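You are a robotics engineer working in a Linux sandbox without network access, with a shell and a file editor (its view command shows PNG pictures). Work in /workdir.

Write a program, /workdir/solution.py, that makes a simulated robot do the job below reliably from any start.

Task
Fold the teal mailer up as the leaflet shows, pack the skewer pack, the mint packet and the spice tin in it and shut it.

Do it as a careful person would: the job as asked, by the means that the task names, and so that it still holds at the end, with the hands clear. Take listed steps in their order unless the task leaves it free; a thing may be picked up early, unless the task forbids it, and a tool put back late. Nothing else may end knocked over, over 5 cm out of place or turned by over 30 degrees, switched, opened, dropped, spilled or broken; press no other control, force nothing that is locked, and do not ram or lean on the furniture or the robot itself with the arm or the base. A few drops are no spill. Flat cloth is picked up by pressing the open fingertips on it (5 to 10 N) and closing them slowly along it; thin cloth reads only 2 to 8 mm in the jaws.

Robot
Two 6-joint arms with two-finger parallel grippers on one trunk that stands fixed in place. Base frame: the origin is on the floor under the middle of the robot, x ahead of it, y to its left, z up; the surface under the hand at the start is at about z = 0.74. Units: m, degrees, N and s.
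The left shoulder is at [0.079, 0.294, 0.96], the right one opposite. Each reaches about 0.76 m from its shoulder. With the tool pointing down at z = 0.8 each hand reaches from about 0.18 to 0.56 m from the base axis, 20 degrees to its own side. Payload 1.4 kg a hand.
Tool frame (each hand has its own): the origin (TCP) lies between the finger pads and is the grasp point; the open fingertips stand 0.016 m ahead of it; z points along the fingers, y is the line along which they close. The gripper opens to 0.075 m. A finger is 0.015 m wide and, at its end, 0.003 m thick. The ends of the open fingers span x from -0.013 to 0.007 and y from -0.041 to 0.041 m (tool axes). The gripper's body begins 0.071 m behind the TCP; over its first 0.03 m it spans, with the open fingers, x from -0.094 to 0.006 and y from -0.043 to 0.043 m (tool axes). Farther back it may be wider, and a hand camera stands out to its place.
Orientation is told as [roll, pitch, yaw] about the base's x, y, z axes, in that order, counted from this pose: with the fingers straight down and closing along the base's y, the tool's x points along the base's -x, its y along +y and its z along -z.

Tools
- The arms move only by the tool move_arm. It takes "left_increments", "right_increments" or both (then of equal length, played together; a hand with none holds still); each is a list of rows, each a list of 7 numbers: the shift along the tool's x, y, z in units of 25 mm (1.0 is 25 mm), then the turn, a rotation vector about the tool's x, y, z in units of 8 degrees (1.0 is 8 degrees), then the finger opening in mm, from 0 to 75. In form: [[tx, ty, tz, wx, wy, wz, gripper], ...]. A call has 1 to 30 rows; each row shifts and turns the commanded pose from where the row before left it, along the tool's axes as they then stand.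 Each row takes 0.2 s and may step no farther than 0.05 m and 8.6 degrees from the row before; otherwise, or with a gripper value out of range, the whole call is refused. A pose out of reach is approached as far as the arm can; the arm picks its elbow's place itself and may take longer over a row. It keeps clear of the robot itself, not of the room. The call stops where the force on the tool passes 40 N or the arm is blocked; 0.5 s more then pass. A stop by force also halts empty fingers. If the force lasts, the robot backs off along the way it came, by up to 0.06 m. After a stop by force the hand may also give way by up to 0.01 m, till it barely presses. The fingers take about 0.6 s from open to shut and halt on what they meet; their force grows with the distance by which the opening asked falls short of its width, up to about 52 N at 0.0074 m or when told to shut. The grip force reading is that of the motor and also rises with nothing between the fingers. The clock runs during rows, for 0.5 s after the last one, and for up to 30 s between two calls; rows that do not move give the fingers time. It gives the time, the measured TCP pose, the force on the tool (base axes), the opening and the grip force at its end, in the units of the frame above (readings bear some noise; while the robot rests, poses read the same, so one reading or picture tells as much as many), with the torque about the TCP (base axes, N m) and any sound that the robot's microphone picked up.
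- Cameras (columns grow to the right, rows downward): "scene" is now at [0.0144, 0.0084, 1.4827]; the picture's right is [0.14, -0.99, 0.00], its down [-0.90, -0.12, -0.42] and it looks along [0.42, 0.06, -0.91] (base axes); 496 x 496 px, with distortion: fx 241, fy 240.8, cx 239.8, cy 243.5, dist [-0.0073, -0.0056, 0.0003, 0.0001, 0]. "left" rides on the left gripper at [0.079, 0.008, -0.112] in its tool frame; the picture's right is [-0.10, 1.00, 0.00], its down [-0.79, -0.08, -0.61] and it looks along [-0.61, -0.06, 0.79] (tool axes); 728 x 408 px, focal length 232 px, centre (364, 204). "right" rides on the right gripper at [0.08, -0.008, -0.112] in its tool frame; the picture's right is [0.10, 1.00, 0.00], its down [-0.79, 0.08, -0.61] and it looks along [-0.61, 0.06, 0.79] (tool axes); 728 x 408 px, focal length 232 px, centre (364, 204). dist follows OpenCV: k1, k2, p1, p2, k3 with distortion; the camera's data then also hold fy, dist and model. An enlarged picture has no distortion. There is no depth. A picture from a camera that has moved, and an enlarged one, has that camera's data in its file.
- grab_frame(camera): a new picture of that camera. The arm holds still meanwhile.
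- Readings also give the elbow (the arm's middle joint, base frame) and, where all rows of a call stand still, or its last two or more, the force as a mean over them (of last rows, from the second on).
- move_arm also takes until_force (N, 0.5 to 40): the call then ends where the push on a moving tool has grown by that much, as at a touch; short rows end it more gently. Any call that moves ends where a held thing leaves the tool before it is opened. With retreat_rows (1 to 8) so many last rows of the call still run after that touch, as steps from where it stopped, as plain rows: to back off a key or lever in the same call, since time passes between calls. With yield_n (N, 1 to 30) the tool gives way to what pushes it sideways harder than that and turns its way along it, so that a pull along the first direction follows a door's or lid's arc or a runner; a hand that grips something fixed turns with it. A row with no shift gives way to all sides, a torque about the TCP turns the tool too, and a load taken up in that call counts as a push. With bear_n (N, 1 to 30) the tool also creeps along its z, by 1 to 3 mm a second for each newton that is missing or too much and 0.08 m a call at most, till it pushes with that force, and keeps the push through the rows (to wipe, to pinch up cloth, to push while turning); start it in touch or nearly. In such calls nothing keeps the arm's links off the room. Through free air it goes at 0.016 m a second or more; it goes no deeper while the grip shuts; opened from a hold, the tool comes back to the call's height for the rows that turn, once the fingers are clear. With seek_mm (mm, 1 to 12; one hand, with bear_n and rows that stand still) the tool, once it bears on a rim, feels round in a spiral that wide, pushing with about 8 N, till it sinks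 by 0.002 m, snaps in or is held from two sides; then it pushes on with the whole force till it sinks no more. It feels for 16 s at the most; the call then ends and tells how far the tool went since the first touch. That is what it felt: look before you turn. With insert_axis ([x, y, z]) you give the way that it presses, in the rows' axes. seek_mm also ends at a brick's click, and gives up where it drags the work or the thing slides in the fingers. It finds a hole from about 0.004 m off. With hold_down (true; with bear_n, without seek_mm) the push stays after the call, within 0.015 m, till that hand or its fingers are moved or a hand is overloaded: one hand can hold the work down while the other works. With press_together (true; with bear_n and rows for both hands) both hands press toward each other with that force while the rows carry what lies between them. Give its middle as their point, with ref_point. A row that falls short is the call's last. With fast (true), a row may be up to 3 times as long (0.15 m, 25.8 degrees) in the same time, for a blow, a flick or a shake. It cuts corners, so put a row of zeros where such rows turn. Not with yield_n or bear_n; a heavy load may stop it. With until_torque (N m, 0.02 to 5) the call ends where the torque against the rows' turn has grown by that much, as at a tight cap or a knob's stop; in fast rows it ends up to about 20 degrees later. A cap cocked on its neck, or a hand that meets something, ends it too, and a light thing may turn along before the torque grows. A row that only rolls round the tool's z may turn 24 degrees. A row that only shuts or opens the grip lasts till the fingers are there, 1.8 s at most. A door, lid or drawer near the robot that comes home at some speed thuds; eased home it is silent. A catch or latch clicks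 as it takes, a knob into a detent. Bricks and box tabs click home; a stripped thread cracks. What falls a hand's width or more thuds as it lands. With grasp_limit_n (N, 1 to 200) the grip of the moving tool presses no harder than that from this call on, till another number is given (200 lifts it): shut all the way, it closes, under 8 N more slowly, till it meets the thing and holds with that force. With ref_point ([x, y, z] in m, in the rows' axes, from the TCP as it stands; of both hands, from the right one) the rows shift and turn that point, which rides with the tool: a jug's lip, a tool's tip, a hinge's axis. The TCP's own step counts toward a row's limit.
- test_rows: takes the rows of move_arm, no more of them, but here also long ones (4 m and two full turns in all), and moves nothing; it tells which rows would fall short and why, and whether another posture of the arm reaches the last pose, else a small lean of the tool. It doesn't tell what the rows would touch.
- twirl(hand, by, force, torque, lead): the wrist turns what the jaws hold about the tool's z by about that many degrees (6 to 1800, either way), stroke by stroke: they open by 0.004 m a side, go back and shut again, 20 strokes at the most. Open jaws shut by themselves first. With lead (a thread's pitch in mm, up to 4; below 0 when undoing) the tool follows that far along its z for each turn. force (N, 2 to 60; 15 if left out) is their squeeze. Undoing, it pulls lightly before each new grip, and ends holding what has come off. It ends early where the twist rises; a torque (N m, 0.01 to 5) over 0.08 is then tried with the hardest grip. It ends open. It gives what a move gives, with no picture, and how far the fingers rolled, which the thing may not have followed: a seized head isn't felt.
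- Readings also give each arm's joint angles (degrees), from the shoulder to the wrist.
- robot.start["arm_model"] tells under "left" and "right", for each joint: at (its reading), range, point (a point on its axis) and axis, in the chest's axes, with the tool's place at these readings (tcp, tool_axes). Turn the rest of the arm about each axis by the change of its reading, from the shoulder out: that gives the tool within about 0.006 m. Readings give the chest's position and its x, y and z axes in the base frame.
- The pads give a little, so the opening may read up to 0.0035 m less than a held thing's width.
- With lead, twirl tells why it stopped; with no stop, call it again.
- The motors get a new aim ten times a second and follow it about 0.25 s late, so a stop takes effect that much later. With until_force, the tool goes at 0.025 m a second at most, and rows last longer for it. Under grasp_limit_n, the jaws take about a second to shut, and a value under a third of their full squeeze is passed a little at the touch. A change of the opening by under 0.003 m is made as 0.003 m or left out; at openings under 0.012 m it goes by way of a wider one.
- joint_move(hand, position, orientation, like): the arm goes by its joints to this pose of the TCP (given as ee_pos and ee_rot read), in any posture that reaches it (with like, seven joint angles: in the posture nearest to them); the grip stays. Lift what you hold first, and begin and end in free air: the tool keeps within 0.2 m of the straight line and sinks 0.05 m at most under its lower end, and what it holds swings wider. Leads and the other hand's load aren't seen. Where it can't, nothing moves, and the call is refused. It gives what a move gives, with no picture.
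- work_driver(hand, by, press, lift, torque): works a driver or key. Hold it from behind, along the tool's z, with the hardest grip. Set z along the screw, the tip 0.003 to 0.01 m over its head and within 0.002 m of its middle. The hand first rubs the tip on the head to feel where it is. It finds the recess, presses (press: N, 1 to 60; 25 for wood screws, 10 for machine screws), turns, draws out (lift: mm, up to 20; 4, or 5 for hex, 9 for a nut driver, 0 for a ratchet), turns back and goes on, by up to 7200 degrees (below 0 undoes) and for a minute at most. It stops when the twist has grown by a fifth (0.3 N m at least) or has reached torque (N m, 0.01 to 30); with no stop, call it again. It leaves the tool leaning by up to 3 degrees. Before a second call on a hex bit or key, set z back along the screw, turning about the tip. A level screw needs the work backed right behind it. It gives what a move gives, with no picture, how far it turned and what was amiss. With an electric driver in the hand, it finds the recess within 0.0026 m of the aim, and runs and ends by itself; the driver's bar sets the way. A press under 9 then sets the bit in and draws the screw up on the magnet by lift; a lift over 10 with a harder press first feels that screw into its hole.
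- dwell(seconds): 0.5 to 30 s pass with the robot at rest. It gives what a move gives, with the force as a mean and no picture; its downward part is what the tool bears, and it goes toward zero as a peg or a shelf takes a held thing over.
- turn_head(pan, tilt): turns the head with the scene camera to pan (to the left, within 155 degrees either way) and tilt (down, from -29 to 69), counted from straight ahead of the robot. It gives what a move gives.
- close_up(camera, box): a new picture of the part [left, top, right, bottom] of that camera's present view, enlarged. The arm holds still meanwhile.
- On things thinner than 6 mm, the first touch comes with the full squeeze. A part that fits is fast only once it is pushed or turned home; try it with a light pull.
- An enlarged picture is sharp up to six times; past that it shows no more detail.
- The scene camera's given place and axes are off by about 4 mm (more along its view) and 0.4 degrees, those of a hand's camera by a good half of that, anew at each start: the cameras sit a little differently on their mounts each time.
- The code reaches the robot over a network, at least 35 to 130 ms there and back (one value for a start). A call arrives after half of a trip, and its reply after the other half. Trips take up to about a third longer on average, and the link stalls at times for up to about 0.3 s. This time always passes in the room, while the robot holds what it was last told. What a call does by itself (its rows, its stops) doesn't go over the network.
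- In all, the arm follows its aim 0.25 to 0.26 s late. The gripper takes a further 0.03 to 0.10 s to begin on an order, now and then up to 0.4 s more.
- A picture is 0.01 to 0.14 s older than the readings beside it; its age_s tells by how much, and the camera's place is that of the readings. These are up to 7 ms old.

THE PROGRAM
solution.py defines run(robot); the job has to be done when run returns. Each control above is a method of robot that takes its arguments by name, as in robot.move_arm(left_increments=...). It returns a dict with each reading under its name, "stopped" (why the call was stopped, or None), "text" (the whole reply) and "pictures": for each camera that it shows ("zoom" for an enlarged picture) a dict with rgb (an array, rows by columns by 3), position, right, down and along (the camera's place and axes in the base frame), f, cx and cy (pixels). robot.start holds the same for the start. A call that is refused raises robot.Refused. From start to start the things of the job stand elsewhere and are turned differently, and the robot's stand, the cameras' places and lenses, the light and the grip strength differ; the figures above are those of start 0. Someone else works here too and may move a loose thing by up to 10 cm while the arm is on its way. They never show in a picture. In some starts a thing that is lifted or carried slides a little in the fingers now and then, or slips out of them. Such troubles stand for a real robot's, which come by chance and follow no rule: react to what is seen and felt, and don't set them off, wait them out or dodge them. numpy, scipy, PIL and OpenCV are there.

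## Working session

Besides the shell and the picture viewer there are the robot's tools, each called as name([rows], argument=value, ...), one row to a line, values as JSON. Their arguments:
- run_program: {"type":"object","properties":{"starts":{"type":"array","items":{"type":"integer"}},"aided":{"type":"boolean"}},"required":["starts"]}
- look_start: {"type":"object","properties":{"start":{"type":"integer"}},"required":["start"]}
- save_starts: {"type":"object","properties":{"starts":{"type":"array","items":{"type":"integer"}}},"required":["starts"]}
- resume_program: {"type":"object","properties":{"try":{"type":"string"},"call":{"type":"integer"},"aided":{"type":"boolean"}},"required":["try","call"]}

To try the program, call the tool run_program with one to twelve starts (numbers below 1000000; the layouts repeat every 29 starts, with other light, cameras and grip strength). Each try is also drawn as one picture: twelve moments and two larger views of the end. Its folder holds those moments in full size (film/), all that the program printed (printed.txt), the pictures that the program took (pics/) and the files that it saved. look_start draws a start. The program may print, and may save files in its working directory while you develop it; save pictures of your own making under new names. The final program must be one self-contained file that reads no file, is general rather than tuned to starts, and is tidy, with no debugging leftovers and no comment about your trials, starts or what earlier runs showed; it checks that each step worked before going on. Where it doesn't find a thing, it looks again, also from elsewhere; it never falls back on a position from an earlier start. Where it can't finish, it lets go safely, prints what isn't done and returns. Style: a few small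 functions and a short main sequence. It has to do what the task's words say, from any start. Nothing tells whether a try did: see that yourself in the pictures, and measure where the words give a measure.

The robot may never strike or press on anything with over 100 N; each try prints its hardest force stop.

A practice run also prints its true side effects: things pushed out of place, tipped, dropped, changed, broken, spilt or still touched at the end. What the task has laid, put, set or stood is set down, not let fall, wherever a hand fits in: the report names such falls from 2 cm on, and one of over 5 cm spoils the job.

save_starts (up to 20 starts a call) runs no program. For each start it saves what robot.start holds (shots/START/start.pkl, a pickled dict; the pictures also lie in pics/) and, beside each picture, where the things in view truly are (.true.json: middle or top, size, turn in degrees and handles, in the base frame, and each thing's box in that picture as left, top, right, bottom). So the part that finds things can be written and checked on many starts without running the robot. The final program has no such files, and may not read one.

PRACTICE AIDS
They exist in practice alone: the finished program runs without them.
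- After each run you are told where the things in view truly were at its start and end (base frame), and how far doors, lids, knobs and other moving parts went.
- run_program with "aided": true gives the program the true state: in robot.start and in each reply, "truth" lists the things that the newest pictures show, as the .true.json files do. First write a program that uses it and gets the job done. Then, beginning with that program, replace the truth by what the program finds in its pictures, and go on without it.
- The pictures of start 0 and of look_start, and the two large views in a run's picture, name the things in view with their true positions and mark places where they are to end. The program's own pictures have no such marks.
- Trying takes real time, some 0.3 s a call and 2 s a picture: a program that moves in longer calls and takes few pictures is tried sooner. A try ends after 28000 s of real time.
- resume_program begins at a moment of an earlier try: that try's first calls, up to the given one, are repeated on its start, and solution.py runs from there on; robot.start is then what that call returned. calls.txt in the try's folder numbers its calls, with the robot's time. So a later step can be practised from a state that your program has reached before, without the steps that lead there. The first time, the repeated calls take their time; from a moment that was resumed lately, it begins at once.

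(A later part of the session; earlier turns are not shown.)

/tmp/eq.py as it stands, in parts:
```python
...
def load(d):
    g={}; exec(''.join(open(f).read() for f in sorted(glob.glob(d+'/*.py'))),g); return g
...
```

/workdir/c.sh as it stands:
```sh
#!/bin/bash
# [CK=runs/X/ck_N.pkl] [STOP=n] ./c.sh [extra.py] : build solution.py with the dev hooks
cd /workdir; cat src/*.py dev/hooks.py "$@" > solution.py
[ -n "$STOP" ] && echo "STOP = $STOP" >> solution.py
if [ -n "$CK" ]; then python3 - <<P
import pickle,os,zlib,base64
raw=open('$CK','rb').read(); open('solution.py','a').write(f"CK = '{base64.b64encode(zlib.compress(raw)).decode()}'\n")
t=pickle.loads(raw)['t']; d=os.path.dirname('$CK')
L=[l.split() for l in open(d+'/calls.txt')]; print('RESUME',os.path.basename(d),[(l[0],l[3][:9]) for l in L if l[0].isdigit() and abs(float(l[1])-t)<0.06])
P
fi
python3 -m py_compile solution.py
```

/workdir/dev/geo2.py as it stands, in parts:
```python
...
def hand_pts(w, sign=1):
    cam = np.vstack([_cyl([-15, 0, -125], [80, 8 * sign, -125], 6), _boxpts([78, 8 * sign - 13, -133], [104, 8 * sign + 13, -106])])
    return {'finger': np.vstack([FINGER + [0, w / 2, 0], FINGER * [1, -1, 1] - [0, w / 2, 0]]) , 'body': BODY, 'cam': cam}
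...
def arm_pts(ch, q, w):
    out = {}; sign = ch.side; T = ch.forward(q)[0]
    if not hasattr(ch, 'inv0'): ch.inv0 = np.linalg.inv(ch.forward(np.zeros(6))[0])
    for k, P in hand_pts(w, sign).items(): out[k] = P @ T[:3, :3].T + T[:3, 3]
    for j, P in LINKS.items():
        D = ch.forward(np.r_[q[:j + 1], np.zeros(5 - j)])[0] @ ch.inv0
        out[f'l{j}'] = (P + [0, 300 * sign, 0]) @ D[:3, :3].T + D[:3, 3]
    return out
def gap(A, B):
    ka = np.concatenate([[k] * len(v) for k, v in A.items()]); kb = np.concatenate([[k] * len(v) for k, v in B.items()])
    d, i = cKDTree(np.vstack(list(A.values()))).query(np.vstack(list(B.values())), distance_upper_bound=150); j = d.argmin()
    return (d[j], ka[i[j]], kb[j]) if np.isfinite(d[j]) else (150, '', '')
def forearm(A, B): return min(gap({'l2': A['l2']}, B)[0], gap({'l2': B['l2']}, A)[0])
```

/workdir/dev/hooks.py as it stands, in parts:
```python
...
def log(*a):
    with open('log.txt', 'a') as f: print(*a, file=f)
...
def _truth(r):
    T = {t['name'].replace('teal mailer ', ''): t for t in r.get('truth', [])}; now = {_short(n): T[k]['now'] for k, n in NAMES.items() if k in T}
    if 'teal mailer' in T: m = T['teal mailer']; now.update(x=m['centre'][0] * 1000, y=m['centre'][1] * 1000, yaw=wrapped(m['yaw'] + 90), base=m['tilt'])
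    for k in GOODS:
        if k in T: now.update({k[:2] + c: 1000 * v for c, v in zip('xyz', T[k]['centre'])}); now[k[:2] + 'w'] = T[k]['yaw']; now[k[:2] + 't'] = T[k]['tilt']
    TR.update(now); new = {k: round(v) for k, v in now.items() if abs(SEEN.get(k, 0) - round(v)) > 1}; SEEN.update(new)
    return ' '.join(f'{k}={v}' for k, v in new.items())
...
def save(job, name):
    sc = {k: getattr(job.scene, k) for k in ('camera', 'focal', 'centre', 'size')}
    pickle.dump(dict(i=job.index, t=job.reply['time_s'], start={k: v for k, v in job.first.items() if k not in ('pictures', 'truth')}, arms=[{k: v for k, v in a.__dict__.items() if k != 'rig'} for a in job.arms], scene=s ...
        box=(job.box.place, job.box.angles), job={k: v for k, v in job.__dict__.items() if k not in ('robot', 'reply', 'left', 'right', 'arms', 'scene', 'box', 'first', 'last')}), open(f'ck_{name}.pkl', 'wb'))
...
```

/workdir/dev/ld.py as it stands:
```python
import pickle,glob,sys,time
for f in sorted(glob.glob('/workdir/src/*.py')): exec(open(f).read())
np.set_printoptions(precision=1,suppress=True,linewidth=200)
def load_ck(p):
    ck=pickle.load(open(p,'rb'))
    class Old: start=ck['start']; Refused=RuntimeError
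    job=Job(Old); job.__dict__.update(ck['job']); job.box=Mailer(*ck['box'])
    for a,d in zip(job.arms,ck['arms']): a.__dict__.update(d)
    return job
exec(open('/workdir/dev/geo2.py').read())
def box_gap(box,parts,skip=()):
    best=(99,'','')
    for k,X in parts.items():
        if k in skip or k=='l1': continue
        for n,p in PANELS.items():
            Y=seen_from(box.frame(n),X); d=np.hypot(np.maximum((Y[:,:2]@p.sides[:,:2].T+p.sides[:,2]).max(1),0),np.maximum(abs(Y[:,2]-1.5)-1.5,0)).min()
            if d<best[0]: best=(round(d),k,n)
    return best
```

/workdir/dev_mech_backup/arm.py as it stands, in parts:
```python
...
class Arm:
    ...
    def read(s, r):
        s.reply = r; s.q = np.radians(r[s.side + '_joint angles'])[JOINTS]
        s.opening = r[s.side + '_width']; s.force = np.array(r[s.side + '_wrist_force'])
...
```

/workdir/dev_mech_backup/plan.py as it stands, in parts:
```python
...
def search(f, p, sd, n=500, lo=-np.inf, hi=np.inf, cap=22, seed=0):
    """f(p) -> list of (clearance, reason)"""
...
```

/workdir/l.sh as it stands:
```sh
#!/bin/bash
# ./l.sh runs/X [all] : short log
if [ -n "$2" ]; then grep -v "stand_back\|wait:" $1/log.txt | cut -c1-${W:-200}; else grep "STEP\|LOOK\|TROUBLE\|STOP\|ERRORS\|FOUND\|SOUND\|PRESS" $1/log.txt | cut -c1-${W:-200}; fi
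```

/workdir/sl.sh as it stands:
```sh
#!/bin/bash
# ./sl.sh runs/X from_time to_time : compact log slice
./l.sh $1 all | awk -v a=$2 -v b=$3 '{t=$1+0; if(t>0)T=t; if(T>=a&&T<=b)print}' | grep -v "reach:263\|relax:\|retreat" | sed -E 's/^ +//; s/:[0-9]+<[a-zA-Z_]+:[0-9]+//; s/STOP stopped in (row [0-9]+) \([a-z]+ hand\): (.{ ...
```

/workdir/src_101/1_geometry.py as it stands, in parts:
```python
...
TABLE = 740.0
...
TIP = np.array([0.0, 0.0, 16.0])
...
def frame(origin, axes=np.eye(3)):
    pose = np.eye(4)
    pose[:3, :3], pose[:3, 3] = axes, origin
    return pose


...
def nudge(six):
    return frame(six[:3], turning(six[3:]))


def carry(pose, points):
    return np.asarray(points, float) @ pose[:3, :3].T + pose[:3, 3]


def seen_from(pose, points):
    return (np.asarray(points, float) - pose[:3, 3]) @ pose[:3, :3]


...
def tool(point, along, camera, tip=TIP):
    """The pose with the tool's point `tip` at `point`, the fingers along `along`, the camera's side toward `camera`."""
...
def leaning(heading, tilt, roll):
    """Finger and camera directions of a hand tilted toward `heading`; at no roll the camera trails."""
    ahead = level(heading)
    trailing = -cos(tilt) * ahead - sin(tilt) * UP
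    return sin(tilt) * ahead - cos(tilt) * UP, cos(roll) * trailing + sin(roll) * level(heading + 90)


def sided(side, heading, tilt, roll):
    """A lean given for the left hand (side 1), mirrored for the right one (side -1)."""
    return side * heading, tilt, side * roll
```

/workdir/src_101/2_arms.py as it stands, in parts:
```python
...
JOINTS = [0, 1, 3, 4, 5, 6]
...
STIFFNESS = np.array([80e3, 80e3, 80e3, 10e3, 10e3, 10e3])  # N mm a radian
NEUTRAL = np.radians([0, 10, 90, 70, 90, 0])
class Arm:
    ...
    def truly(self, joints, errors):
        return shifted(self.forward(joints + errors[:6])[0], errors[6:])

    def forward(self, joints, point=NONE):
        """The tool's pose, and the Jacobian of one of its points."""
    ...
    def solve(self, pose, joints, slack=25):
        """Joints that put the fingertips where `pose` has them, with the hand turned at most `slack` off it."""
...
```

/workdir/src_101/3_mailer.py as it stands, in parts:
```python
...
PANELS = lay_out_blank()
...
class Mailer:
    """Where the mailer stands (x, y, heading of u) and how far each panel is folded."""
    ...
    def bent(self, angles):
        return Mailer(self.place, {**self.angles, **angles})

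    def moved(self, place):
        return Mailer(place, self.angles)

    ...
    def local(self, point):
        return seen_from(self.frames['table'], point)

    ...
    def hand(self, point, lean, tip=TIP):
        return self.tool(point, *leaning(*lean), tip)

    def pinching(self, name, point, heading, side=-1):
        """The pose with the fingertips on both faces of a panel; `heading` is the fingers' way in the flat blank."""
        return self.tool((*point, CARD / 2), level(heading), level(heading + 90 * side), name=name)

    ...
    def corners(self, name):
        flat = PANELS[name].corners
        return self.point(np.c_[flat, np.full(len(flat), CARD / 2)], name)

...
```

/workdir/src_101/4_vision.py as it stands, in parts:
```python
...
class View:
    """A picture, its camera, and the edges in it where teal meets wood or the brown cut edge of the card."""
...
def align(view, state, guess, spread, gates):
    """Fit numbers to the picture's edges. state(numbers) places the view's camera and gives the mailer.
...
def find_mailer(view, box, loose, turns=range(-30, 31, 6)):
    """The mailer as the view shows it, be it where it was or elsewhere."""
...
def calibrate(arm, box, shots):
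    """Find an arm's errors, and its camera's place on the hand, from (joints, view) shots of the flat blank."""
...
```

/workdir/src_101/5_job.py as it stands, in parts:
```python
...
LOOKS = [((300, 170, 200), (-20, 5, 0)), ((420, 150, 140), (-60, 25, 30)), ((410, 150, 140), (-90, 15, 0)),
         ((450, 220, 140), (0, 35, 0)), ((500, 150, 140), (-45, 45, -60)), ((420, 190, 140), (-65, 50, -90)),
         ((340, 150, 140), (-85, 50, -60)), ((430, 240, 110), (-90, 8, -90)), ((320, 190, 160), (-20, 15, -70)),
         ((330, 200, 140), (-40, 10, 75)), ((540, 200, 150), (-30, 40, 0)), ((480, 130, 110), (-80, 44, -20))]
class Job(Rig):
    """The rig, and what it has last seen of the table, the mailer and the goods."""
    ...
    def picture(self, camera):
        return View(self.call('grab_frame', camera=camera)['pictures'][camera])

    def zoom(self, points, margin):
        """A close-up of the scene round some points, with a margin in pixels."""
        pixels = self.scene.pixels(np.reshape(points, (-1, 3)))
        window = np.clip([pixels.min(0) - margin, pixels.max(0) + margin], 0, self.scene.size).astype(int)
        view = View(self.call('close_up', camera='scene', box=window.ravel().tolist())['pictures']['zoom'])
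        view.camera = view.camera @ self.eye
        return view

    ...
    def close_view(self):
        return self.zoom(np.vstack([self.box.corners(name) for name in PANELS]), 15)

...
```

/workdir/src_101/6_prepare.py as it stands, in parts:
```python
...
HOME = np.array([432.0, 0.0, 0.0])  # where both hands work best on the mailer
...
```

resume_program(try="101_start125", call=321, aided=true)

```text
start 125: the program ran to its end; ended at 540 s after 46 calls; force stops 0; side effects: none; picture: runs/104_start125/film.png
truly, at the start (base frame, m): teal mailer middle [0.476, 0.097, 0.741], turned -56.0 degrees; skewer pack middle [0.321, -0.259, 0.748], turned -145.0 degrees; teal mailer inside top [0.479, 0.099, 0.743], turned -56.0 degrees; mint packet middle [0.425, 0.354, 0.748], turned 98.0 degrees; spice tin middle [0.381, 0.456, 0.748], turned 173.0 degrees; teal mailer left inner wall middle [0.354, 0.275, 0.741], turned to 0.0 degrees (shut 90.0, open 0.0); teal mailer left wall top middle [0.376, 0.244, 0.741], turned to 0.0 degrees (shut 90.0, open 0.0); teal mailer left outer wall middle [0.398, 0.212, 0.741], turned to 0.0 degrees (shut 90.0, open 0.0); teal mailer left back ear middle [0.483, 0.256, 0.741], turned to 0.0 degrees (shut 90.0, open 0.0); teal mailer left front ear middle [0.325, 0.148, 0.741], turned to -0.0 degrees (shut 90.0, open 0.0); teal mailer front wall middle [0.396, 0.042, 0.741], turned to 0.0 degrees (shut 90.0, open 0.0); teal mailer left lid wing middle [0.569, 0.303, 0.741], turned to 0.0 degrees (shut 90.0, open 0.0); teal mailer right front ear middle [0.468, -0.063, 0.741], turned to 0.0 degrees (shut 90.0, open 0.0); teal mailer back wall middle [0.556, 0.151, 0.741], turned to 0.0 degrees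 (shut 90.0, open 0.0); teal mailer lid middle [0.635, 0.205, 0.741], turned to 0.0 degrees (shut 90.0, open 0.0); teal mailer right outer wall middle [0.554, -0.018, 0.741], turned to 0.0 degrees (shut 90.0, open 0.0)
truly, at the end (base frame, m): teal mailer middle [0.436, 0.01, 0.741], turned -90.0 degrees; skewer pack middle [0.338, -0.407, 0.748], turned -145.0 degrees; teal mailer inside top [0.44, 0.01, 0.743], turned -90.0 degrees; mint packet middle [0.493, 0.458, 0.748], turned 99.0 degrees; spice tin middle [0.381, 0.461, 0.748], turned 179.0 degrees
truly, parts that move: teal mailer left inner wall turns from 90 (shut) to 0 (open) degrees: 0 at the start, 0 to 0.2 on the way, 0.2 at the end; teal mailer left wall top turns from 90 (shut) to 0 (open) degrees: 0 at the start, 0 to 0.5 on the way, 0.5 at the end; teal mailer left outer wall turns from 90 (shut) to 0 (open) degrees: 0 at the start, 0 to 0.1 on the way, 0.1 at the end; teal mailer left back ear turns from 90 (shut) to 0 (open) degrees: 0 at the start, 0 to 92.1 on the way, 92 at the end; teal mailer left front ear turns from 90 (shut) to 0 (open) degrees: -0 at the start, -0 to 92.5 on the way, 92.5 at the end; teal mailer front wall turns from 90 (shut) to 0 (open) degrees: 0 at the start, 0 to 70.1 on the way, 70.1 at the end; teal mailer left lid wing turns from 90 (shut) to 0 (open) degrees: 0 at the start, 0 to 12.1 on the way, 12 at the end; teal mailer right front ear turns from 90 (shut) to 0 (open) degrees: 0 at the start, -0.6 to 0 on the way, -0.6 at the end
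an ear has not stayed in
Not done: fold the right ears, square the walls up, lock the left wall, lock the right wall, pack the skewer pack, pack the mint packet, pack the spice tin, fold the tuck flap, fold the left wing, fold the right wing, shut the lid
```

```bash
cd /workdir && W=150 ./sl.sh runs/104_start125 490 522
```

```text
490 press L p9,14,4 e-3,1,-1 w0 F1,-1,20 |
490 LOOK look_again [434.8   1.3   0.3] d-1,-9,-1 front=70 back=66 lFE=93 lBE=94 lW=10 rBE=-5(-1) | 
491 push_flap R p111,-186,26 e0,-2,-6 w0 F-8,1,2 |
492 reach R p99,-139,8 e-4,0,-1 w0 F1,-1,3 |
493 reach R p102,-140,5 e-1,-1,-3 w0 F-10,1,5 |
494 reach R p106,-138,9 e3,1,1 w0 F-10,0,3 |
495 reach R p105,-140,9 e2,-1,0 w0 F1,1,3 |
496 follow R p67,-146,15 e-3,0,-6 w0 F9,-1,-6 | back=75 rBE=16
498 follow R p39,-136,37 e-1,-3,-2 w0 F8,-2,-5 | rBE=49
500 follow R p25,-104,45 e-2,-3,1 w0 F7,-1,-5 | back=77 rBE=89
502 follow R p36,-72,39 e-2,-1,-2 w0 F-6,-3,5 | back=70 rBE=128
503 follow R p51,-62,32 e-3,-4,-5 w0 F-6,-4,5 | back=67 rBE=149
504 insist R p56,-58,37 e2,0,1 w0 F-3,-3,4 | back=65 rBE=153
505 insist R p57,-58,38 e3,0,2 w0 F-5,-3,4 |
505 insist R p57,-57,39 e3,1,3 w0 F-5,-4,4 |
514 follow R p34,-136,41 e-2,2,-1 w0 F-7,1,4 | rBE=91
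516 push_flap R p40,-198,63 e4,0,1 w0 F-1,1,-4 |
517 ease L p12,13,6 e0,0,1 w0 F-5,4,6 |
518 unpin L p7,22,118 e11,-19,15 w0 F-2,-1,-3 q34,28,97,29,79,-58 sent33,26,99,31,78,-59 |
519 over_wall L p-4,105,146 e6,-5,11 w0 F6,-2,1 |
```

```bash
cd /workdir && cat > dev/recal.py <<'E'
"""recompute the arms' calibration from a try's pictures: python3 dev/recal.py runs/X ck"""
exec(open('/workdir/dev/ld.py').read())
import json
from PIL import Image
def pic(f):
    d=json.load(open(f[:-4]+'.json')); d['rgb']=np.array(Image.open(f).convert('RGB')); return d
if __name__=='__main__':
    r=sys.argv[1]; print(pic(sorted(glob.glob(r+'/pics/*right.png'))[1]).keys())
E
python3 dev/recal.py runs/101_start125; ls runs/101_start125/pics/*.png | head -42 | xargs -n1 basename | tr '\n' ' '; python3 - <<'E'
from PIL import Image
im=Image.new('RGB',(1500,500))
for i,f in enumerate(['08_494s','09_645s','10_717s']):
    a=Image.open(f'/workdir/runs/101_start125/film/{f}.png'); s=a.size[0]/496
    im.paste(a.crop((int(200*s),int(150*s),int(360*s),int(310*s))).resize((500,500),Image.LANCZOS),(500*i,0))
im.save('/tmp/m.png')
E
```

```text
dict_keys(['position', 'right', 'down', 'along', 'f', 'cx', 'cy', 'age_s', 'rgb'])
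000_left.png 000_right.png 000_scene.png 004_scene.png 005_zoom.png 006_zoom.png 007_zoom.png 008_zoom.png 009_zoom.png 013_left.png 014_right.png 017_left.png 018_right.png 022_left.png 023_right.png 027_left.png 028_right.png 031_left.png 032_right.png 036_left.png 037_right.png 040_left.png 041_right.png 045_left.png 046_right.png 050_left.png 051_right.png 055_left.png 056_right.png 060_left.png 061_right.png 065_left.png 066_right.png 069_zoom.png 072_zoom.png 073_zoom.png 074_zoom.png 075_zoom.png 076_zoom.png 093_zoom.png 094_zoom.png 095_zoom.png 
```

View /tmp/m.png

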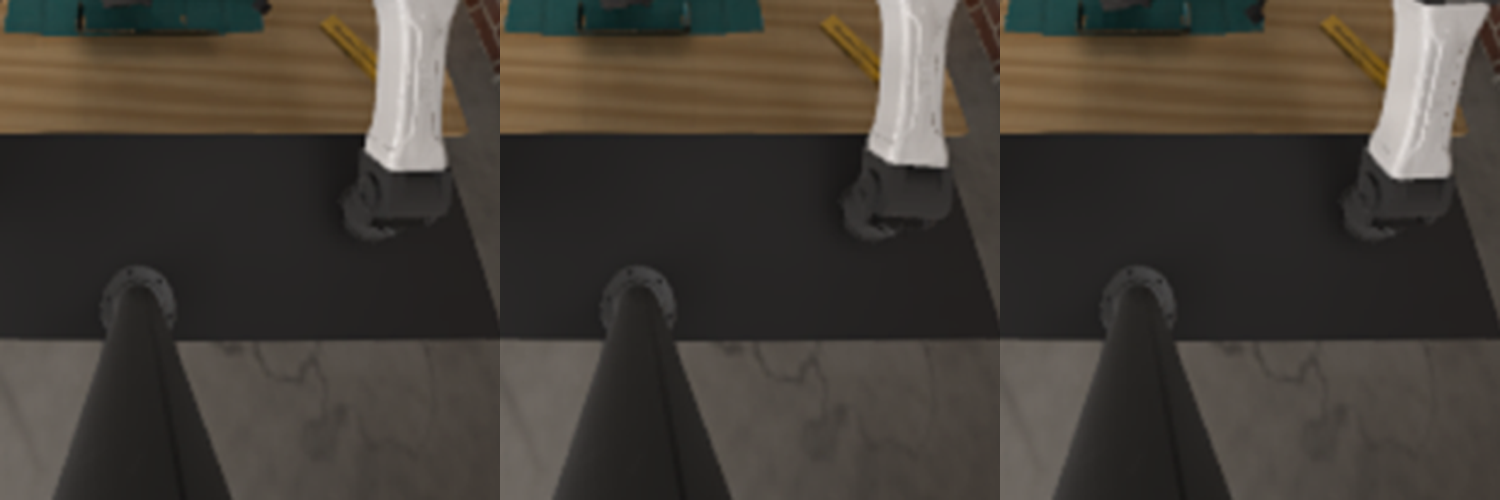

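```bash
cd /workdir && cat > dev/recal.py <<'E'
"""recompute the arms' calibration from a try's pictures: python3 dev/recal.py ck runs/X ..."""
exec(open('/workdir/dev/ld.py').read())
import json
from PIL import Image
def pic(f):
    d=json.load(open(f[:-4]+'.json')); d['rgb']=np.array(Image.open(f).convert('RGB')); return d
def shots_of(job,r):
    out={}
    for arm in job.arms:
        fs=sorted(glob.glob(r+f'/pics/*{arm.name}.png')); arm.errors=np.zeros(9)
        q0=np.radians(job.reply[arm.name+'_joint angles'])[JOINTS]
        m=np.linalg.inv(arm.forward(q0)[0])@View(pic(fs[0])).camera; S=[]
        for f,((x,y,h),lean) in zip(fs[1:],LOOKS):
            v=View(pic(f)); q=arm.solve(tool(np.array([x,arm.side*y,TABLE+h]),*leaning(*sided(arm.side,*lean))),NEUTRAL)
            lim=arm.limits.copy(); arm.limits=lim+np.radians([[-4],[4]]); q=arm.solve(v.camera@np.linalg.inv(m),q); arm.limits=lim; S.append((q,v))
        out[arm]=S
    return out
def survey_of(r):
    z=sorted(glob.glob(r+'/pics/*zoom.png')); box=find_mailer(View(pic(z[0])),Mailer([450,0,0]),{},range(0,360,6)); box=find_mailer(View(pic(z[1])),box,{})
    view=View(pic(z[2])); given=view.camera
    def state(n):
        view.camera=given@nudge([0,0,n[3],0,0,0]); return box.moved(n[:3])
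    n=align(view,state,[*box.place,0],[5,5,1,6],(3,2,2))[0]; b=state(n); eye=np.linalg.inv(given)@view.camera
    v=View(pic(z[4])); v.camera=v.camera@eye
    return find_mailer(v,b,{}),n[3]
PROBES=[((50,145,25),(-65,52,-100)),((8,18,5),(-63,22,30)),((-50,145,25),(-70,55,-90)),((60,120,130),(-90,80,-90))]
if __name__=='__main__':
  ref=None
  for r in sys.argv[2:]:
    job=load_ck(sys.argv[1]); box,dz=survey_of(r); S=shots_of(job,r); print(r,box.place,round(dz,1))
    for arm in job.arms:
        Q=[arm.solve(Mailer(HOME).hand((p[0],p[1]*arm.side,p[2]),sided(arm.side,*l)),NEUTRAL) for p,l in PROBES]
        calibrate(arm,box,S[arm]); print(arm.name,np.degrees(arm.errors[:6]),arm.errors[6:],[ (carry(arm.truly(q,arm.errors),TIP)-carry(arm.forward(q)[0],TIP)).round(1).tolist() for q in Q])
E
python3 dev/recal.py runs/102_start125/ck_2.pkl runs/101_start125 runs/102_start125
```

```text
runs/101_start125 [473.8  86.6  34. ] 5.9
left [ 0.1 -0.6  0.6 -3.3 -0.4  2.1] [-12.4  -5.5  -1.5] [[-4.6, -7.7, 6.7], [-5.1, -14.8, 4.4], [-5.1, -7.5, 5.4], [-7.9, -6.6, 1.7]]
right [ 0.3 -0.5 -0.4  2.9  1.2  1.1] [ 5.8 -8.2 -8.6] [[2.5, -7.9, -8.9], [-0.6, -14.4, -5.9], [2.4, -8.2, -9.4], [1.8, -6.5, -4.5]]
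runs/102_start125 [473.8  86.6  34. ] 5.9
left [ 0.1 -0.7  0.7 -3.3 -0.4  2.1] [-11.9  -5.7  -1.3] [[-4.5, -7.8, 6.8], [-4.9, -14.7, 4.5], [-5.2, -7.7, 5.5], [-7.7, -6.8, 1.7]]
right [ 0.3 -0.5 -0.4  2.9  1.2  1. ] [ 5.7 -8.1 -8.4] [[2.3, -7.9, -8.7], [-0.6, -14.3, -5.8], [2.2, -8.1, -9.2], [1.7, -6.5, -4.5]]
```

```bash
cd /workdir && cat > /tmp/y.py <<'E'
def run(robot):
    job=Job(robot); job.box=job.box.moved([434.7,1.2,0.3]); a=job.right
    log('tip',job.box.local(carry(a.pose,TIP)),'q',np.degrees(a.joints),'F',job.reply['right_wrist_force'],'w',a.opening,_truth(robot.start))
    job.close_view(); log(_truth(job.last)); job.picture('right'); log(_truth(job.last))
E
CK=runs/102_start125/ck_x.pkl ./c.sh /tmp/y.py
```

```text
RESUME 102_start125 [('451', 'move_arm'), ('452', 'close_up')]
```

resume_program(try="101_start125", call=337, aided=true)

```text
start 125: the program ran to its end; ended at 496 s after 2 calls; force stops 0; side effects: kit box is still touched; kit box right back ear is still touched; picture: runs/105_start125/film.png
truly, at the start (base frame, m): teal mailer middle [0.476, 0.097, 0.741], turned -56.0 degrees; skewer pack middle [0.321, -0.259, 0.748], turned -145.0 degrees; teal mailer inside top [0.479, 0.099, 0.743], turned -56.0 degrees; mint packet middle [0.425, 0.354, 0.748], turned 98.0 degrees; spice tin middle [0.381, 0.456, 0.748], turned 173.0 degrees; teal mailer left inner wall middle [0.354, 0.275, 0.741], turned to 0.0 degrees (shut 90.0, open 0.0); teal mailer left wall top middle [0.376, 0.244, 0.741], turned to 0.0 degrees (shut 90.0, open 0.0); teal mailer left outer wall middle [0.398, 0.212, 0.741], turned to 0.0 degrees (shut 90.0, open 0.0); teal mailer left back ear middle [0.483, 0.256, 0.741], turned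 to 0.0 degrees (shut 90.0, open 0.0); teal mailer left front ear middle [0.325, 0.148, 0.741], turned to -0.0 degrees (shut 90.0, open 0.0); teal mailer front wall middle [0.396, 0.042, 0.741], turned to 0.0 degrees (shut 90.0, open 0.0); teal mailer left lid wing middle [0.569, 0.303, 0.741], turned to 0.0 degrees (shut 90.0, open 0.0); teal mailer right front ear middle [0.468, -0.063, 0.741], turned to 0.0 degrees (shut 90.0, open 0.0); teal mailer back wall middle [0.556, 0.151, 0.741], turned to 0.0 degrees (shut 90.0, open 0.0); teal mailer lid middle [0.635, 0.205, 0.741], turned to 0.0 degrees (shut 90.0, open 0.0); teal mailer right outer wall middle [0.554, -0.018, 0.741], turned to 0.0 degrees (shut 90.0, open 0.0)
truly, at the end (base frame, m): teal mailer middle [0.436, 0.01, 0.741], turned -90.0 degrees; skewer pack middle [0.338, -0.407, 0.748], turned -145.0 degrees; teal mailer inside top [0.44, 0.01, 0.743], turned -90.0 degrees; teal mailer right back ear middle [0.488, -0.107, 0.781], turned to 51.5 degrees (shut 90.0, open 0.0); teal mailer right outer wall middle [0.437, -0.129, 0.742], turned to 0.0 degrees (shut 90.0, open 0.0); teal mailer right wall top middle [0.438, -0.168, 0.742], turned to -0.1 degrees (shut 90.0, open 0.0); teal mailer back wall middle [0.508, 0.011, 0.775], turned to 72.4 degrees (shut 90.0, open 0.0); teal mailer right inner wall middle [0.438, -0.206, 0.742], turned to 0.1 degrees (shut 90.0, open 0.0); teal mailer left back ear middle [0.481, 0.109, 0.782], turned to 92.1 degrees (shut 90.0, open 0.0); teal mailer front wall middle [0.362, 0.009, 0.775], turned to 70.1 degrees (shut 90.0, open 0.0); teal mailer left front ear middle [0.388, 0.108, 0.783], turned to 92.5 degrees (shut 90.0, open 0.0); teal mailer right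 front ear middle [0.364, -0.118, 0.774], turned to -0.6 degrees (shut 90.0, open 0.0); teal mailer right lid wing middle [0.538, -0.108, 0.867], turned to 0.1 degrees (shut 90.0, open 0.0); teal mailer left outer wall middle [0.435, 0.149, 0.742], turned to 0.1 degrees (shut 90.0, open 0.0); teal mailer lid middle [0.537, 0.011, 0.866], turned to 0.5 degrees (shut 90.0, open 0.0); teal mailer left wall top middle [0.434, 0.188, 0.742], turned to 0.5 degrees (shut 90.0, open 0.0)
truly, parts that move: teal mailer left inner wall turns from 90 (shut) to 0 (open) degrees: 0 at the start, 0 to 0.2 on the way, 0.2 at the end; teal mailer left wall top turns from 90 (shut) to 0 (open) degrees: 0 at the start, 0 to 0.5 on the way, 0.5 at the end; teal mailer left outer wall turns from 90 (shut) to 0 (open) degrees: 0 at the start, 0 to 0.1 on the way, 0.1 at the end; teal mailer left back ear turns from 90 (shut) to 0 (open) degrees: 0 at the start, 0 to 92.1 on the way, 92.1 at the end; teal mailer left front ear turns from 90 (shut) to 0 (open) degrees: -0 at the start, -0 to 92.5 on the way, 92.5 at the end; teal mailer front wall turns from 90 (shut) to 0 (open) degrees: 0 at the start, 0 to 70.1 on the way, 70.1 at the end; teal mailer left lid wing turns from 90 (shut) to 0 (open) degrees: 0 at the start, 0 to 12.1 on the way, 12.1 at the end; teal mailer right front ear turns from 90 (shut) to 0 (open) degrees: 0 at the start, -0.6 to 0 on the way, -0.6 at the end
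```

```bash
cd /workdir && cat runs/105_start125/log.txt | cut -c1-330; python3 - <<'E'
from PIL import Image
import glob
f=sorted(glob.glob('/workdir/runs/105_start125/pics/*.png')); print(f)
z=Image.open([x for x in f if 'zoom' in x][-1]); r=Image.open([x for x in f if 'right' in x][-1]); w,h=z.size
im=Image.new('RGB',(1400,600)); im.paste(z.crop((w*.45,h*.3,w*.95,h*.8)).resize((600,600),Image.LANCZOS),(0,0)); im.paste(r.crop((164,108,564,408)).resize((800,600),Image.LANCZOS),(600,0)); im.save('/tmp/m.png')
E
```

```text
tip [  36.2 -135.4   34.1] q [  2.9  42.4 116.  -10.7  45.3  51.9] F [7.7, -2.3, -4.8] w 0.0 front=70 back=72 lFE=92 lBE=92 rBE=52 x=436 y=10 skx=338 sky=-407 skz=748 skw=-145 spx=381 spy=461 spz=748 spw=179


['/workdir/runs/105_start125/pics/384_zoom.png', '/workdir/runs/105_start125/pics/385_right.png']
```

View /tmp/m.png

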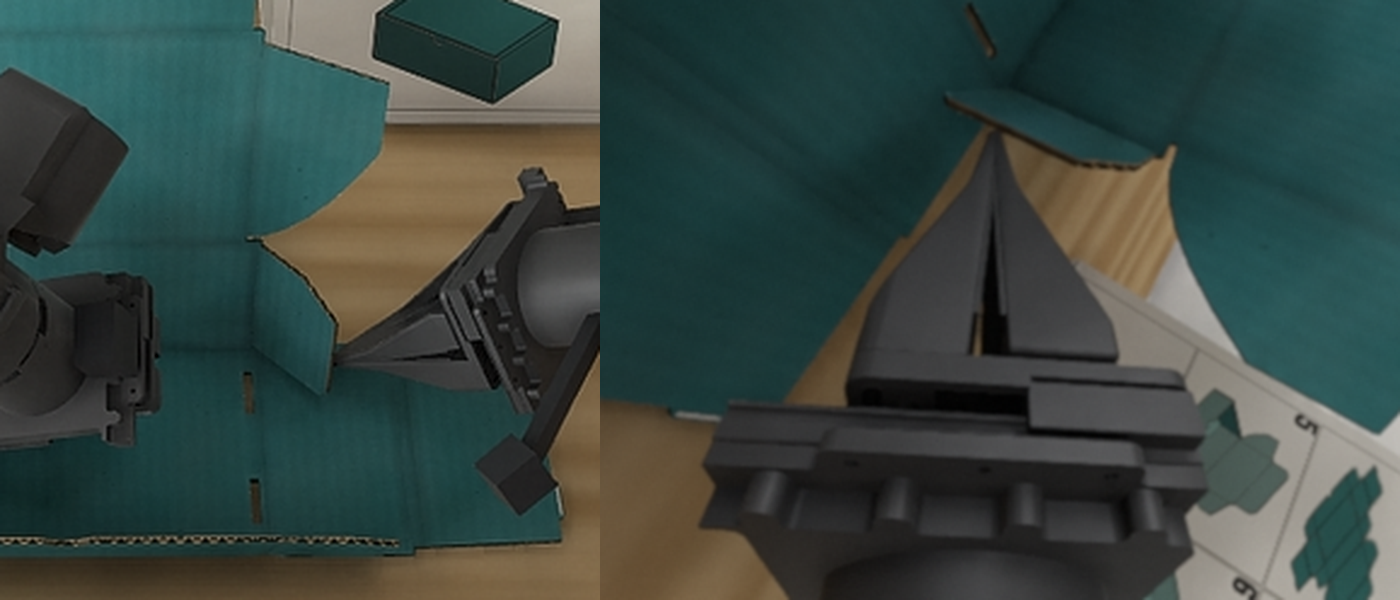

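```bash
cd /workdir; cat > /tmp/p.py <<'E'
exec(open('/workdir/dev/ld.py').read())
job=load_ck('runs/102_start125/ck_4.pkl'); L,R=job.arms
for a in job.arms: a.errors=np.zeros(9)
wing=('wing',1)
def cmd(a,q,f): return q+a.forward(q)[1][:3].T@np.array(f,float)/STIFFNESS
def ev(place,p,lean,keys):
    box=Mailer(place).bent({'front':85})
    try: q=R.solve(box.hand((*p,3),lean),NEUTRAL,3)
    except Trouble: return None
    P=arm_pts(R,q,0); C=arm_pts(R,cmd(R,q,[0,0,-16]),0); out=[]
    X=np.vstack([v for k,v in C.items() if k!='l1']); trunk=np.maximum(np.hypot(X[:,0],np.maximum(abs(X[:,1])-280,0))-160,X[:,2]-920).min()
    ql=L.solve(box.bent({'back':35,wing:27}).pinching(wing,(192,120),-82),np.radians([-5,40,100,-20,50,-60]))
    for back,lid,bend,heading in keys:
        b=box.bent({'back':back,'lid':lid,wing:bend}); ql=L.solve(b.pinching(wing,(192,120),heading),ql)
        A=arm_pts(L,ql,2); AC=arm_pts(L,cmd(L,ql,[-2,0,-10]),2)
        g=min((round(np.hypot(np.maximum((Y[:,:2]@PANELS[n].sides[:,:2].T+PANELS[n].sides[:,2]).max(1),0),np.maximum(abs(Y[:,2]-1.5)-1.5,0)).min()),k,str(n)) for k,X in P.items() if k!='l1' for n in PANELS if n not in('base',) for Y in [seen_from(b.frame(n),X)])
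        out.append((back,g,round(gap(A,P)[0]),round(gap(AC,C)[0]),round(forearm(AC,C))))
    return round(trunk),out
KEYS=[(86,0,16,-102),(95,0,14,-103),(102,0,13,-104),(110,0,12,-104)]
if __name__=='__main__':
  for place in ([425,0,0],[415,40,3],[395,110,8]):
    print(place,ev(place,(8,-18),(63,22,-30),KEYS))
E
python3 /tmp/p.py
```

```text
[425, 0, 0] (132, [(86, (7, 'l3', 'tuck'), 78, 104, 150), (95, (0, 'l3', 'lid'), 74, 104, 150), (102, (0, 'l3', 'lid'), 74, 108, 150), (110, (0, 'body', 'lid'), 72, 107, 150)])
[415, 40, 3] (124, [(86, (8, 'l3', 'tuck'), 78, 100, 150), (95, (0, 'l3', 'lid'), 74, 99, 150), (102, (0, 'l3', 'lid'), 74, 103, 150), (110, (0, 'body', 'lid'), 72, 107, 150)])
[395, 110, 8] (111, [(86, (10, 'l3', 'tuck'), 78, 98, 150), (95, (0, 'l3', 'lid'), 74, 96, 150), (102, (0, 'l3', 'lid'), 74, 97, 150), (110, (0, 'body', 'lid'), 72, 101, 150)])
```

```bash
cd /workdir && cat > /tmp/q.py <<'E'
exec(open('/tmp/p.py').read().split("if __name__=='__main__'")[0])
box=Mailer([420,20,2]).bent({'front':85}); B=[box.bent({'back':b,wing:12}) for b in (100,110)]
H=hand_pts(0,-1); H['finger']=H['finger'][H['finger'][:,2]<0]; X0=np.vstack(list(H.values()))[::2]
def gp(b,X,names):
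    return min(np.hypot(np.maximum((Y[:,:2]@PANELS[n].sides[:,:2].T+PANELS[n].sides[:,2]).max(1),0),np.maximum(abs(Y[:,2]-1.5)-1.5,0)).min() for n in names for Y in [seen_from(b.frame(n),X)])
LID=['back','lid','tuck',('wing',-1),('back ear',-1)]; FR=['front',('front ear',-1)]
res=[]
for u,v,h,t,r in product((-20,-5,8),(-20,-45),(50,65,80,95),(25,35,45,55),range(-180,180,30)):
    T=box.hand((u,v,3),(h,t,r)); X=carry(T,X0); f=gp(box,X,FR)
    if f<10 or X[:,2].min()<TABLE+10: continue
    g=[gp(b,X,LID) for b in B]
    if g[0]<12: continue
    try: q=R.solve(T,NEUTRAL,3)
    except Trouble: continue
    P=arm_pts(R,q,0); X=np.vstack([P['l2'],P['l3']]); g=[min(a,gp(b,X,LID)) for a,b in zip(g,B)]
    res.append((round(g[1]),round(g[0]),round(f),u,v,h,t,r,np.degrees(q).round().tolist()))
for x in sorted(res)[::-1][:28]: print(x)
print(len(res))
E
time python3 /tmp/q.py
```

```text
0
real	0m0.723s
user	0m0.869s
sys	0m0.052s
```

```bash
cd /workdir && sed -i 's/if f<10 or X\[:,2\].min()<TABLE+10: continue/if f<6 or X[:,2].min()<TABLE+4: continue/; s/if g\[0\]<12: continue/if g[0]<4: continue/' /tmp/q.py && sed -i 's/product((-20,-5,8),(-20,-45),(50,65,80,95),(25,35,45,55),range(-180,180,30))/product((-30,-20,-5,8),(-20,-45),(20,35,50,65,80,95),(15,25,35,45,55),range(-180,180,20))/' /tmp/q.py && time python3 /tmp/q.py; python3 - <<'E'
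exec(open('/tmp/p.py').read().split("if __name__=='__main__'")[0])
b=Mailer([420,20,2]).bent({'front':85,'back':100}); print(b.local(b.corners('tuck')).round(), b.local(b.corners('front')).round())
E
```

```text
(0, 0, 16, 8, -45, 50, 15, 140, [29.0, 42.0, 105.0, 19.0, 83.0, 115.0])
(0, 0, 15, -5, -20, 80, 15, -20, [41.0, 49.0, 86.0, 34.0, 80.0, -60.0])
(0, 0, 15, -5, -45, 80, 15, -20, [38.0, 46.0, 91.0, 32.0, 80.0, -63.0])
(0, 0, 13, 8, -20, 80, 45, -20, [31.0, 42.0, 112.0, -6.0, 57.0, -61.0])
(0, 0, 13, 8, -45, 80, 45, -20, [28.0, 40.0, 115.0, -5.0, 55.0, -65.0])
(0, 0, 13, 8, -45, 35, 15, 120, [31.0, 41.0, 107.0, 18.0, 88.0, 114.0])
(0, 0, 11, 8, -20, 35, 15, -60, [44.0, 50.0, 87.0, 29.0, 92.0, -53.0])
(0, 0, 11, 8, -45, 35, 15, -60, [42.0, 46.0, 93.0, 26.0, 91.0, -55.0])
(0, 0, 10, -5, -20, 80, 25, -20, [38.0, 44.0, 98.0, 20.0, 73.0, -61.0])
(0, 0, 10, -5, -45, 80, 25, -20, [35.0, 42.0, 102.0, 19.0, 72.0, -64.0])
(0, 0, 10, -20, -20, 95, 15, 0, [41.0, 50.0, 84.0, 38.0, 78.0, -55.0])
(0, 0, 10, -20, -45, 95, 15, 0, [38.0, 47.0, 89.0, 36.0, 77.0, -58.0])
(0, 0, 10, -30, -20, 95, 15, 0, [42.0, 48.0, 87.0, 36.0, 78.0, -54.0])
(0, 0, 10, -30, -45, 95, 15, 0, [39.0, 46.0, 92.0, 34.0, 77.0, -57.0])
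(0, 0, 9, -30, -20, 80, 15, 0, [42.0, 48.0, 89.0, 32.0, 80.0, -39.0])
(0, 0, 9, -30, -45, 80, 15, 0, [39.0, 45.0, 94.0, 30.0, 80.0, -42.0])
(0, 0, 8, 8, -20, 65, 25, -40, [40.0, 43.0, 101.0, 14.0, 79.0, -65.0])
(0, 0, 8, 8, -20, 50, 25, -40, [41.0, 43.0, 101.0, 11.0, 86.0, -50.0])
(0, 0, 8, 8, -45, 65, 25, -40, [37.0, 41.0, 105.0, 12.0, 78.0, -68.0])
(0, 0, 8, 8, -45, 50, 25, -40, [39.0, 41.0, 106.0, 9.0, 84.0, -52.0])
(0, 0, 8, -5, -20, 65, 15, -40, [43.0, 47.0, 91.0, 29.0, 84.0, -64.0])
(0, 0, 8, -5, -45, 65, 15, -40, [40.0, 44.0, 96.0, 26.0, 83.0, -66.0])
(0, 0, 7, -20, -20, 65, 15, -20, [43.0, 47.0, 90.0, 29.0, 84.0, -44.0])
(0, 0, 7, -20, -45, 65, 15, -20, [40.0, 44.0, 96.0, 27.0, 83.0, -46.0])
(0, 0, 7, -30, -20, 65, 15, -20, [44.0, 45.0, 93.0, 28.0, 84.0, -43.0])
(0, 0, 7, -30, -20, 50, 15, -20, [44.0, 46.0, 92.0, 27.0, 88.0, -28.0])
(0, 0, 7, -30, -45, 65, 15, -20, [41.0, 43.0, 98.0, 25.0, 83.0, -45.0])
(0, 0, 7, -30, -45, 50, 15, -20, [41.0, 43.0, 98.0, 24.0, 87.0, -30.0])
38
[[ 28.  88. 189.]
 [ 20.  88. 236.]
 [ 18.  83. 246.]
 [ 17.  76. 252.]
 [ 17.  67. 254.]
 [ 17. -67. 254.]
 [ 17. -76. 252.]
 [ 18. -83. 246.]
 [ 20. -88. 236.]
 [ 28. -88. 189.]] [[ -68.  100.   71.]
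 [ -62.  100.    2.]
 [ -61. -100.    2.]
 [ -68. -100.   71.]]
real	0m1.726s
user	0m1.883s
sys	0m0.044s
```

```bash
cd /workdir && cat > dev/back.py <<'E'
"""python3 dev/back.py 'runs/100*' : course of the back wall's second phase"""
import sys,glob,re
for r in sorted(sum((glob.glob(a) for a in sys.argv[1:]),[])):
    try: L=open(r+'/log.txt',errors='ignore').read().split('\n')
    except FileNotFoundError: continue
    S={}; on=False; out=[]; x0=None; last=''
    for l in L:
        if '|' in l: S.update({k:int(v) for k,v in re.findall(r'(\w+)=(-?\d+)',l.split('|')[-1])})
        if 'STEP 4' in l: on=True
        if 'STEP 5' in l: break
        if not on: continue
        if 'look_again' in l and x0 is None: x0,w0=S['x'],S['yaw']; y0=S['y']; ph=0
        if x0 is None: continue
        m=re.search(r'L p\S+ e(\S+) w(\d+) F(\S+)',l)
        if m and 'follow' in l and ph==0: last=f"z{m[1].split(',')[2]} F{m[3].split(',')[2]}"
        if re.search(r'lift:\d+<fold_back',l): ph=1; out.append(last+' >')
        if ph==1 and ('follow' in l or 'lift:' in l): out.append(f"{S['x']-x0}/{S['yaw']-w0}/{S.get('back')}/{S.get('lid',0)}"+(f"w{m[2]}" if m and int(m[2])>3 else ''))
        if 'insist' in l and ph==1: ph=2
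        if 'insist' in l: top=f"top {S['back']}/{S.get('lid',0)}"
        if 'check_back' in l and 'LOOK' in l: print(r[5:],f'@{x0},{y0}',*out,top if ph==2 else '','rest',S['back']); out=[]; x0=None
E
python3 dev/back.py 'runs/090*' 'runs/098*' 'runs/100*' 'runs/102*' | cut -c1-150
```

```text
090_start10 @409,-13 z-14 F0 > -7/4/79/5 -19/4/79/5 -19/4/79/2 -29/-1/120/0 -29/-3/135/-4 -27/-6/138/8 top 142/6 rest 142
090_start12 @415,60 z-16 F1 > -8/0/82/4 -27/0/93/4 -27/0/109/-1 -29/0/121/-1 -33/-5/131/-1 -28/-7/138/9 top 140/5 rest 140
090_start18 @428,-4 z-12 F2 > 0/0/88/0 -24/0/96/1 -24/0/110/1 -26/-2/122/-2 -26/-2/135/-4 -22/-6/139/9 top 143/3 rest 143
090_start19 @434,2 z-11 F2 > 0/0/85/0 -15/0/85/0 -15/0/85/-4 -15/0/85/-4 -19/-2/135/-4 -19/-6/139/8 top 144/3 rest 144
090_start21 @422,-10 z-15 F-2 > -15/6/77/6 -28/8/77/6 -47/-1/97/10 -55/-7/113/6 -45/-7/134/-4 -31/-7/138/9 top 143/3 rest 143
090_start23 @402,91 z-8 F0 > -15/7/75/8 -17/7/75/8 -28/2/75/10 -30/0/114/5 -17/2/114/-2 -12/2/114/9 top 114/5 rest 114
090_start26 @431,9 z-10 F2 > -7/2/80/5 -17/4/80/5 -17/4/80/2 -27/-3/121/0 -25/-3/136/-3 -20/-6/139/9 top 143/2 rest 143
090_start27 @406,97 z-11 F-2 > -12/5/77/6 -22/5/77/6 -30/3/77/6 -40/-4/111/8 -36/-4/132/-2 -27/-4/138/9 top 142/4 rest 142
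090_start28 @413,-5 z-13 F0 > -9/3/79/5 -23/3/79/5 -29/1/104/5 -35/-4/118/1 -33/-4/135/-4 -29/-7/138/8 top 142/4 rest 142
090_start5 @441,-15 z-12 F1 > -8/3/78/6 -17/6/78/6 -20/4/78/6 -32/-3/120/0 -29/-3/135/-4 -27/-6/139/8 top 144/2 rest 144
090_start9 @429,45 z-13 F1 > -6/4/81/3 -22/6/88/6 -29/2/103/6 -39/-4/118/2 -34/-4/135/-4 -26/-6/139/8 top 143/4 rest 143
098_start16 @407,-12 z-8 F0 > -9/4/77/6 -16/7/77/6 -33/-3/104/8 -31/-3/125/-5 -27/-3/136/-3 -16/-6/140/8 top 145/3 rest 145
098_start18 @430,-13 z-9 F3 > -3/0/80/5 -18/0/80/5 -20/0/80/1 -20/0/80/-2 -20/-2/136/-2 -16/-5/139/9 top 143/5 rest 143
098_start19 @435,0 z-14 F0 > -9/3/79/5 -25/3/79/5 -25/3/79/3 -33/-2/118/3 -33/-4/134/-3 -33/-6/138/8 top 141/4 rest 141
098_start20 @437,-9 z-10 F0 > -13/5/76/9 -19/5/76/6 -33/-2/101/10 -33/-4/119/1 -26/-4/136/-3 -17/-6/140/9 top 144/4 rest 144
098_start26 @436,4 z-13 F0 > -9/4/78/6 -18/4/78/4 -20/4/78/4 -31/-3/120/0 -31/-3/135/-4 -28/-6/139/9 top 143/4 rest 143
098_start5 @448,-22 z-10 F1 > -2/0/86/0 -21/0/92/4 -21/0/109/2 -26/-4/124/-3 -26/-4/136/-3 -23/-8/139/8 top 143/4 rest 86
098_start8 @413,-10 z-10 F-1 > -14/7/75/8 -20/7/75/8 -35/0/98/12 -39/-4/118/2 -31/-4/135/-3 -22/-6/139/9 top 144/4 rest 144
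098_start9 @423,46 z-13 F-1 > -14/7/74/7 -22/7/84/9 -39/-2/97/12 -45/-6/113/8 -37/-6/135/-4 -29/-6/138/9 top 142/3 rest 84
100_start20 @444,-12 z-12 F1 > -9/4/79/6 -21/4/79/6 -32/-1/102/8 -34/-5/122/-2 -31/-5/136/-2 -23/-5/139/9 top 145/4 rest 85
100_start32 @451,-5 z-15 F0 > -12/5/78/6 -27/5/78/4 -33/1/102/6 -41/-4/117/2 -36/-4/135/-4 -27/-6/138/9 top 142/5 rest 84
100_start33 @407,75 z-14 F0 > -6/3/81/4 -18/6/78/6 -18/6/78/6 -34/-3/115/4 -29/-3/132/-1 -25/-3/138/8 top 140/4 rest 140
100_start36 @404,97 z-8 F0 > -6/2/82/3 -15/4/82/3 -18/2/82/0 -24/-1/119/0 -24/-1/135/-2 -22/-3/139/9 top 143/4 rest 143
100_start42 @427,-12 z-10 F-1 > -17/6/75/7 -27/8/75/7 -48/-1/94/14 -52/-6/113/6 -39/-6/134/-4 -21/-6/138/9 top 143/4 rest 143
100_start43 @441,-2 z-14 F2 > -14/8/74/8 -23/8/74/8 -38/1/99/8 -44/-5/117/3 -33/-5/135/-4 -25/-5/139/9 top 143/3 rest 143
100_start44 @417,11 z-10 F0 > -19/5/75/8 -30/5/75/8 -45/-1/94/16 -48/-6/113/7 -38/-6/135/-3 -17/-6/138/10 top 143/4 rest 143
100_start55 @435,-4 z-11 F2 > 0/0/85/0 -19/5/76/5 -26/2/76/5 -32/-3/120/0 -28/-3/136/-4 -19/-5/139/9 top 145/3 rest 145
102_start125 @424,33 z-9 F1 > -10/4/77/7 -49/9/75/7w7 -58/2/83/23 -69/-4/92/27 -72/-6/98/36 -72/-6/89/66 top 100/54 rest 50
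102_start125 @416,50 z4 F2 > -21/11/51/34 -53/16/51/52 -99/3/42/73 -108/0/42/87 -113/0/42/106 -111/0/42/131 top 42/127 rest 42
102_start125 @417,49  rest 44
```

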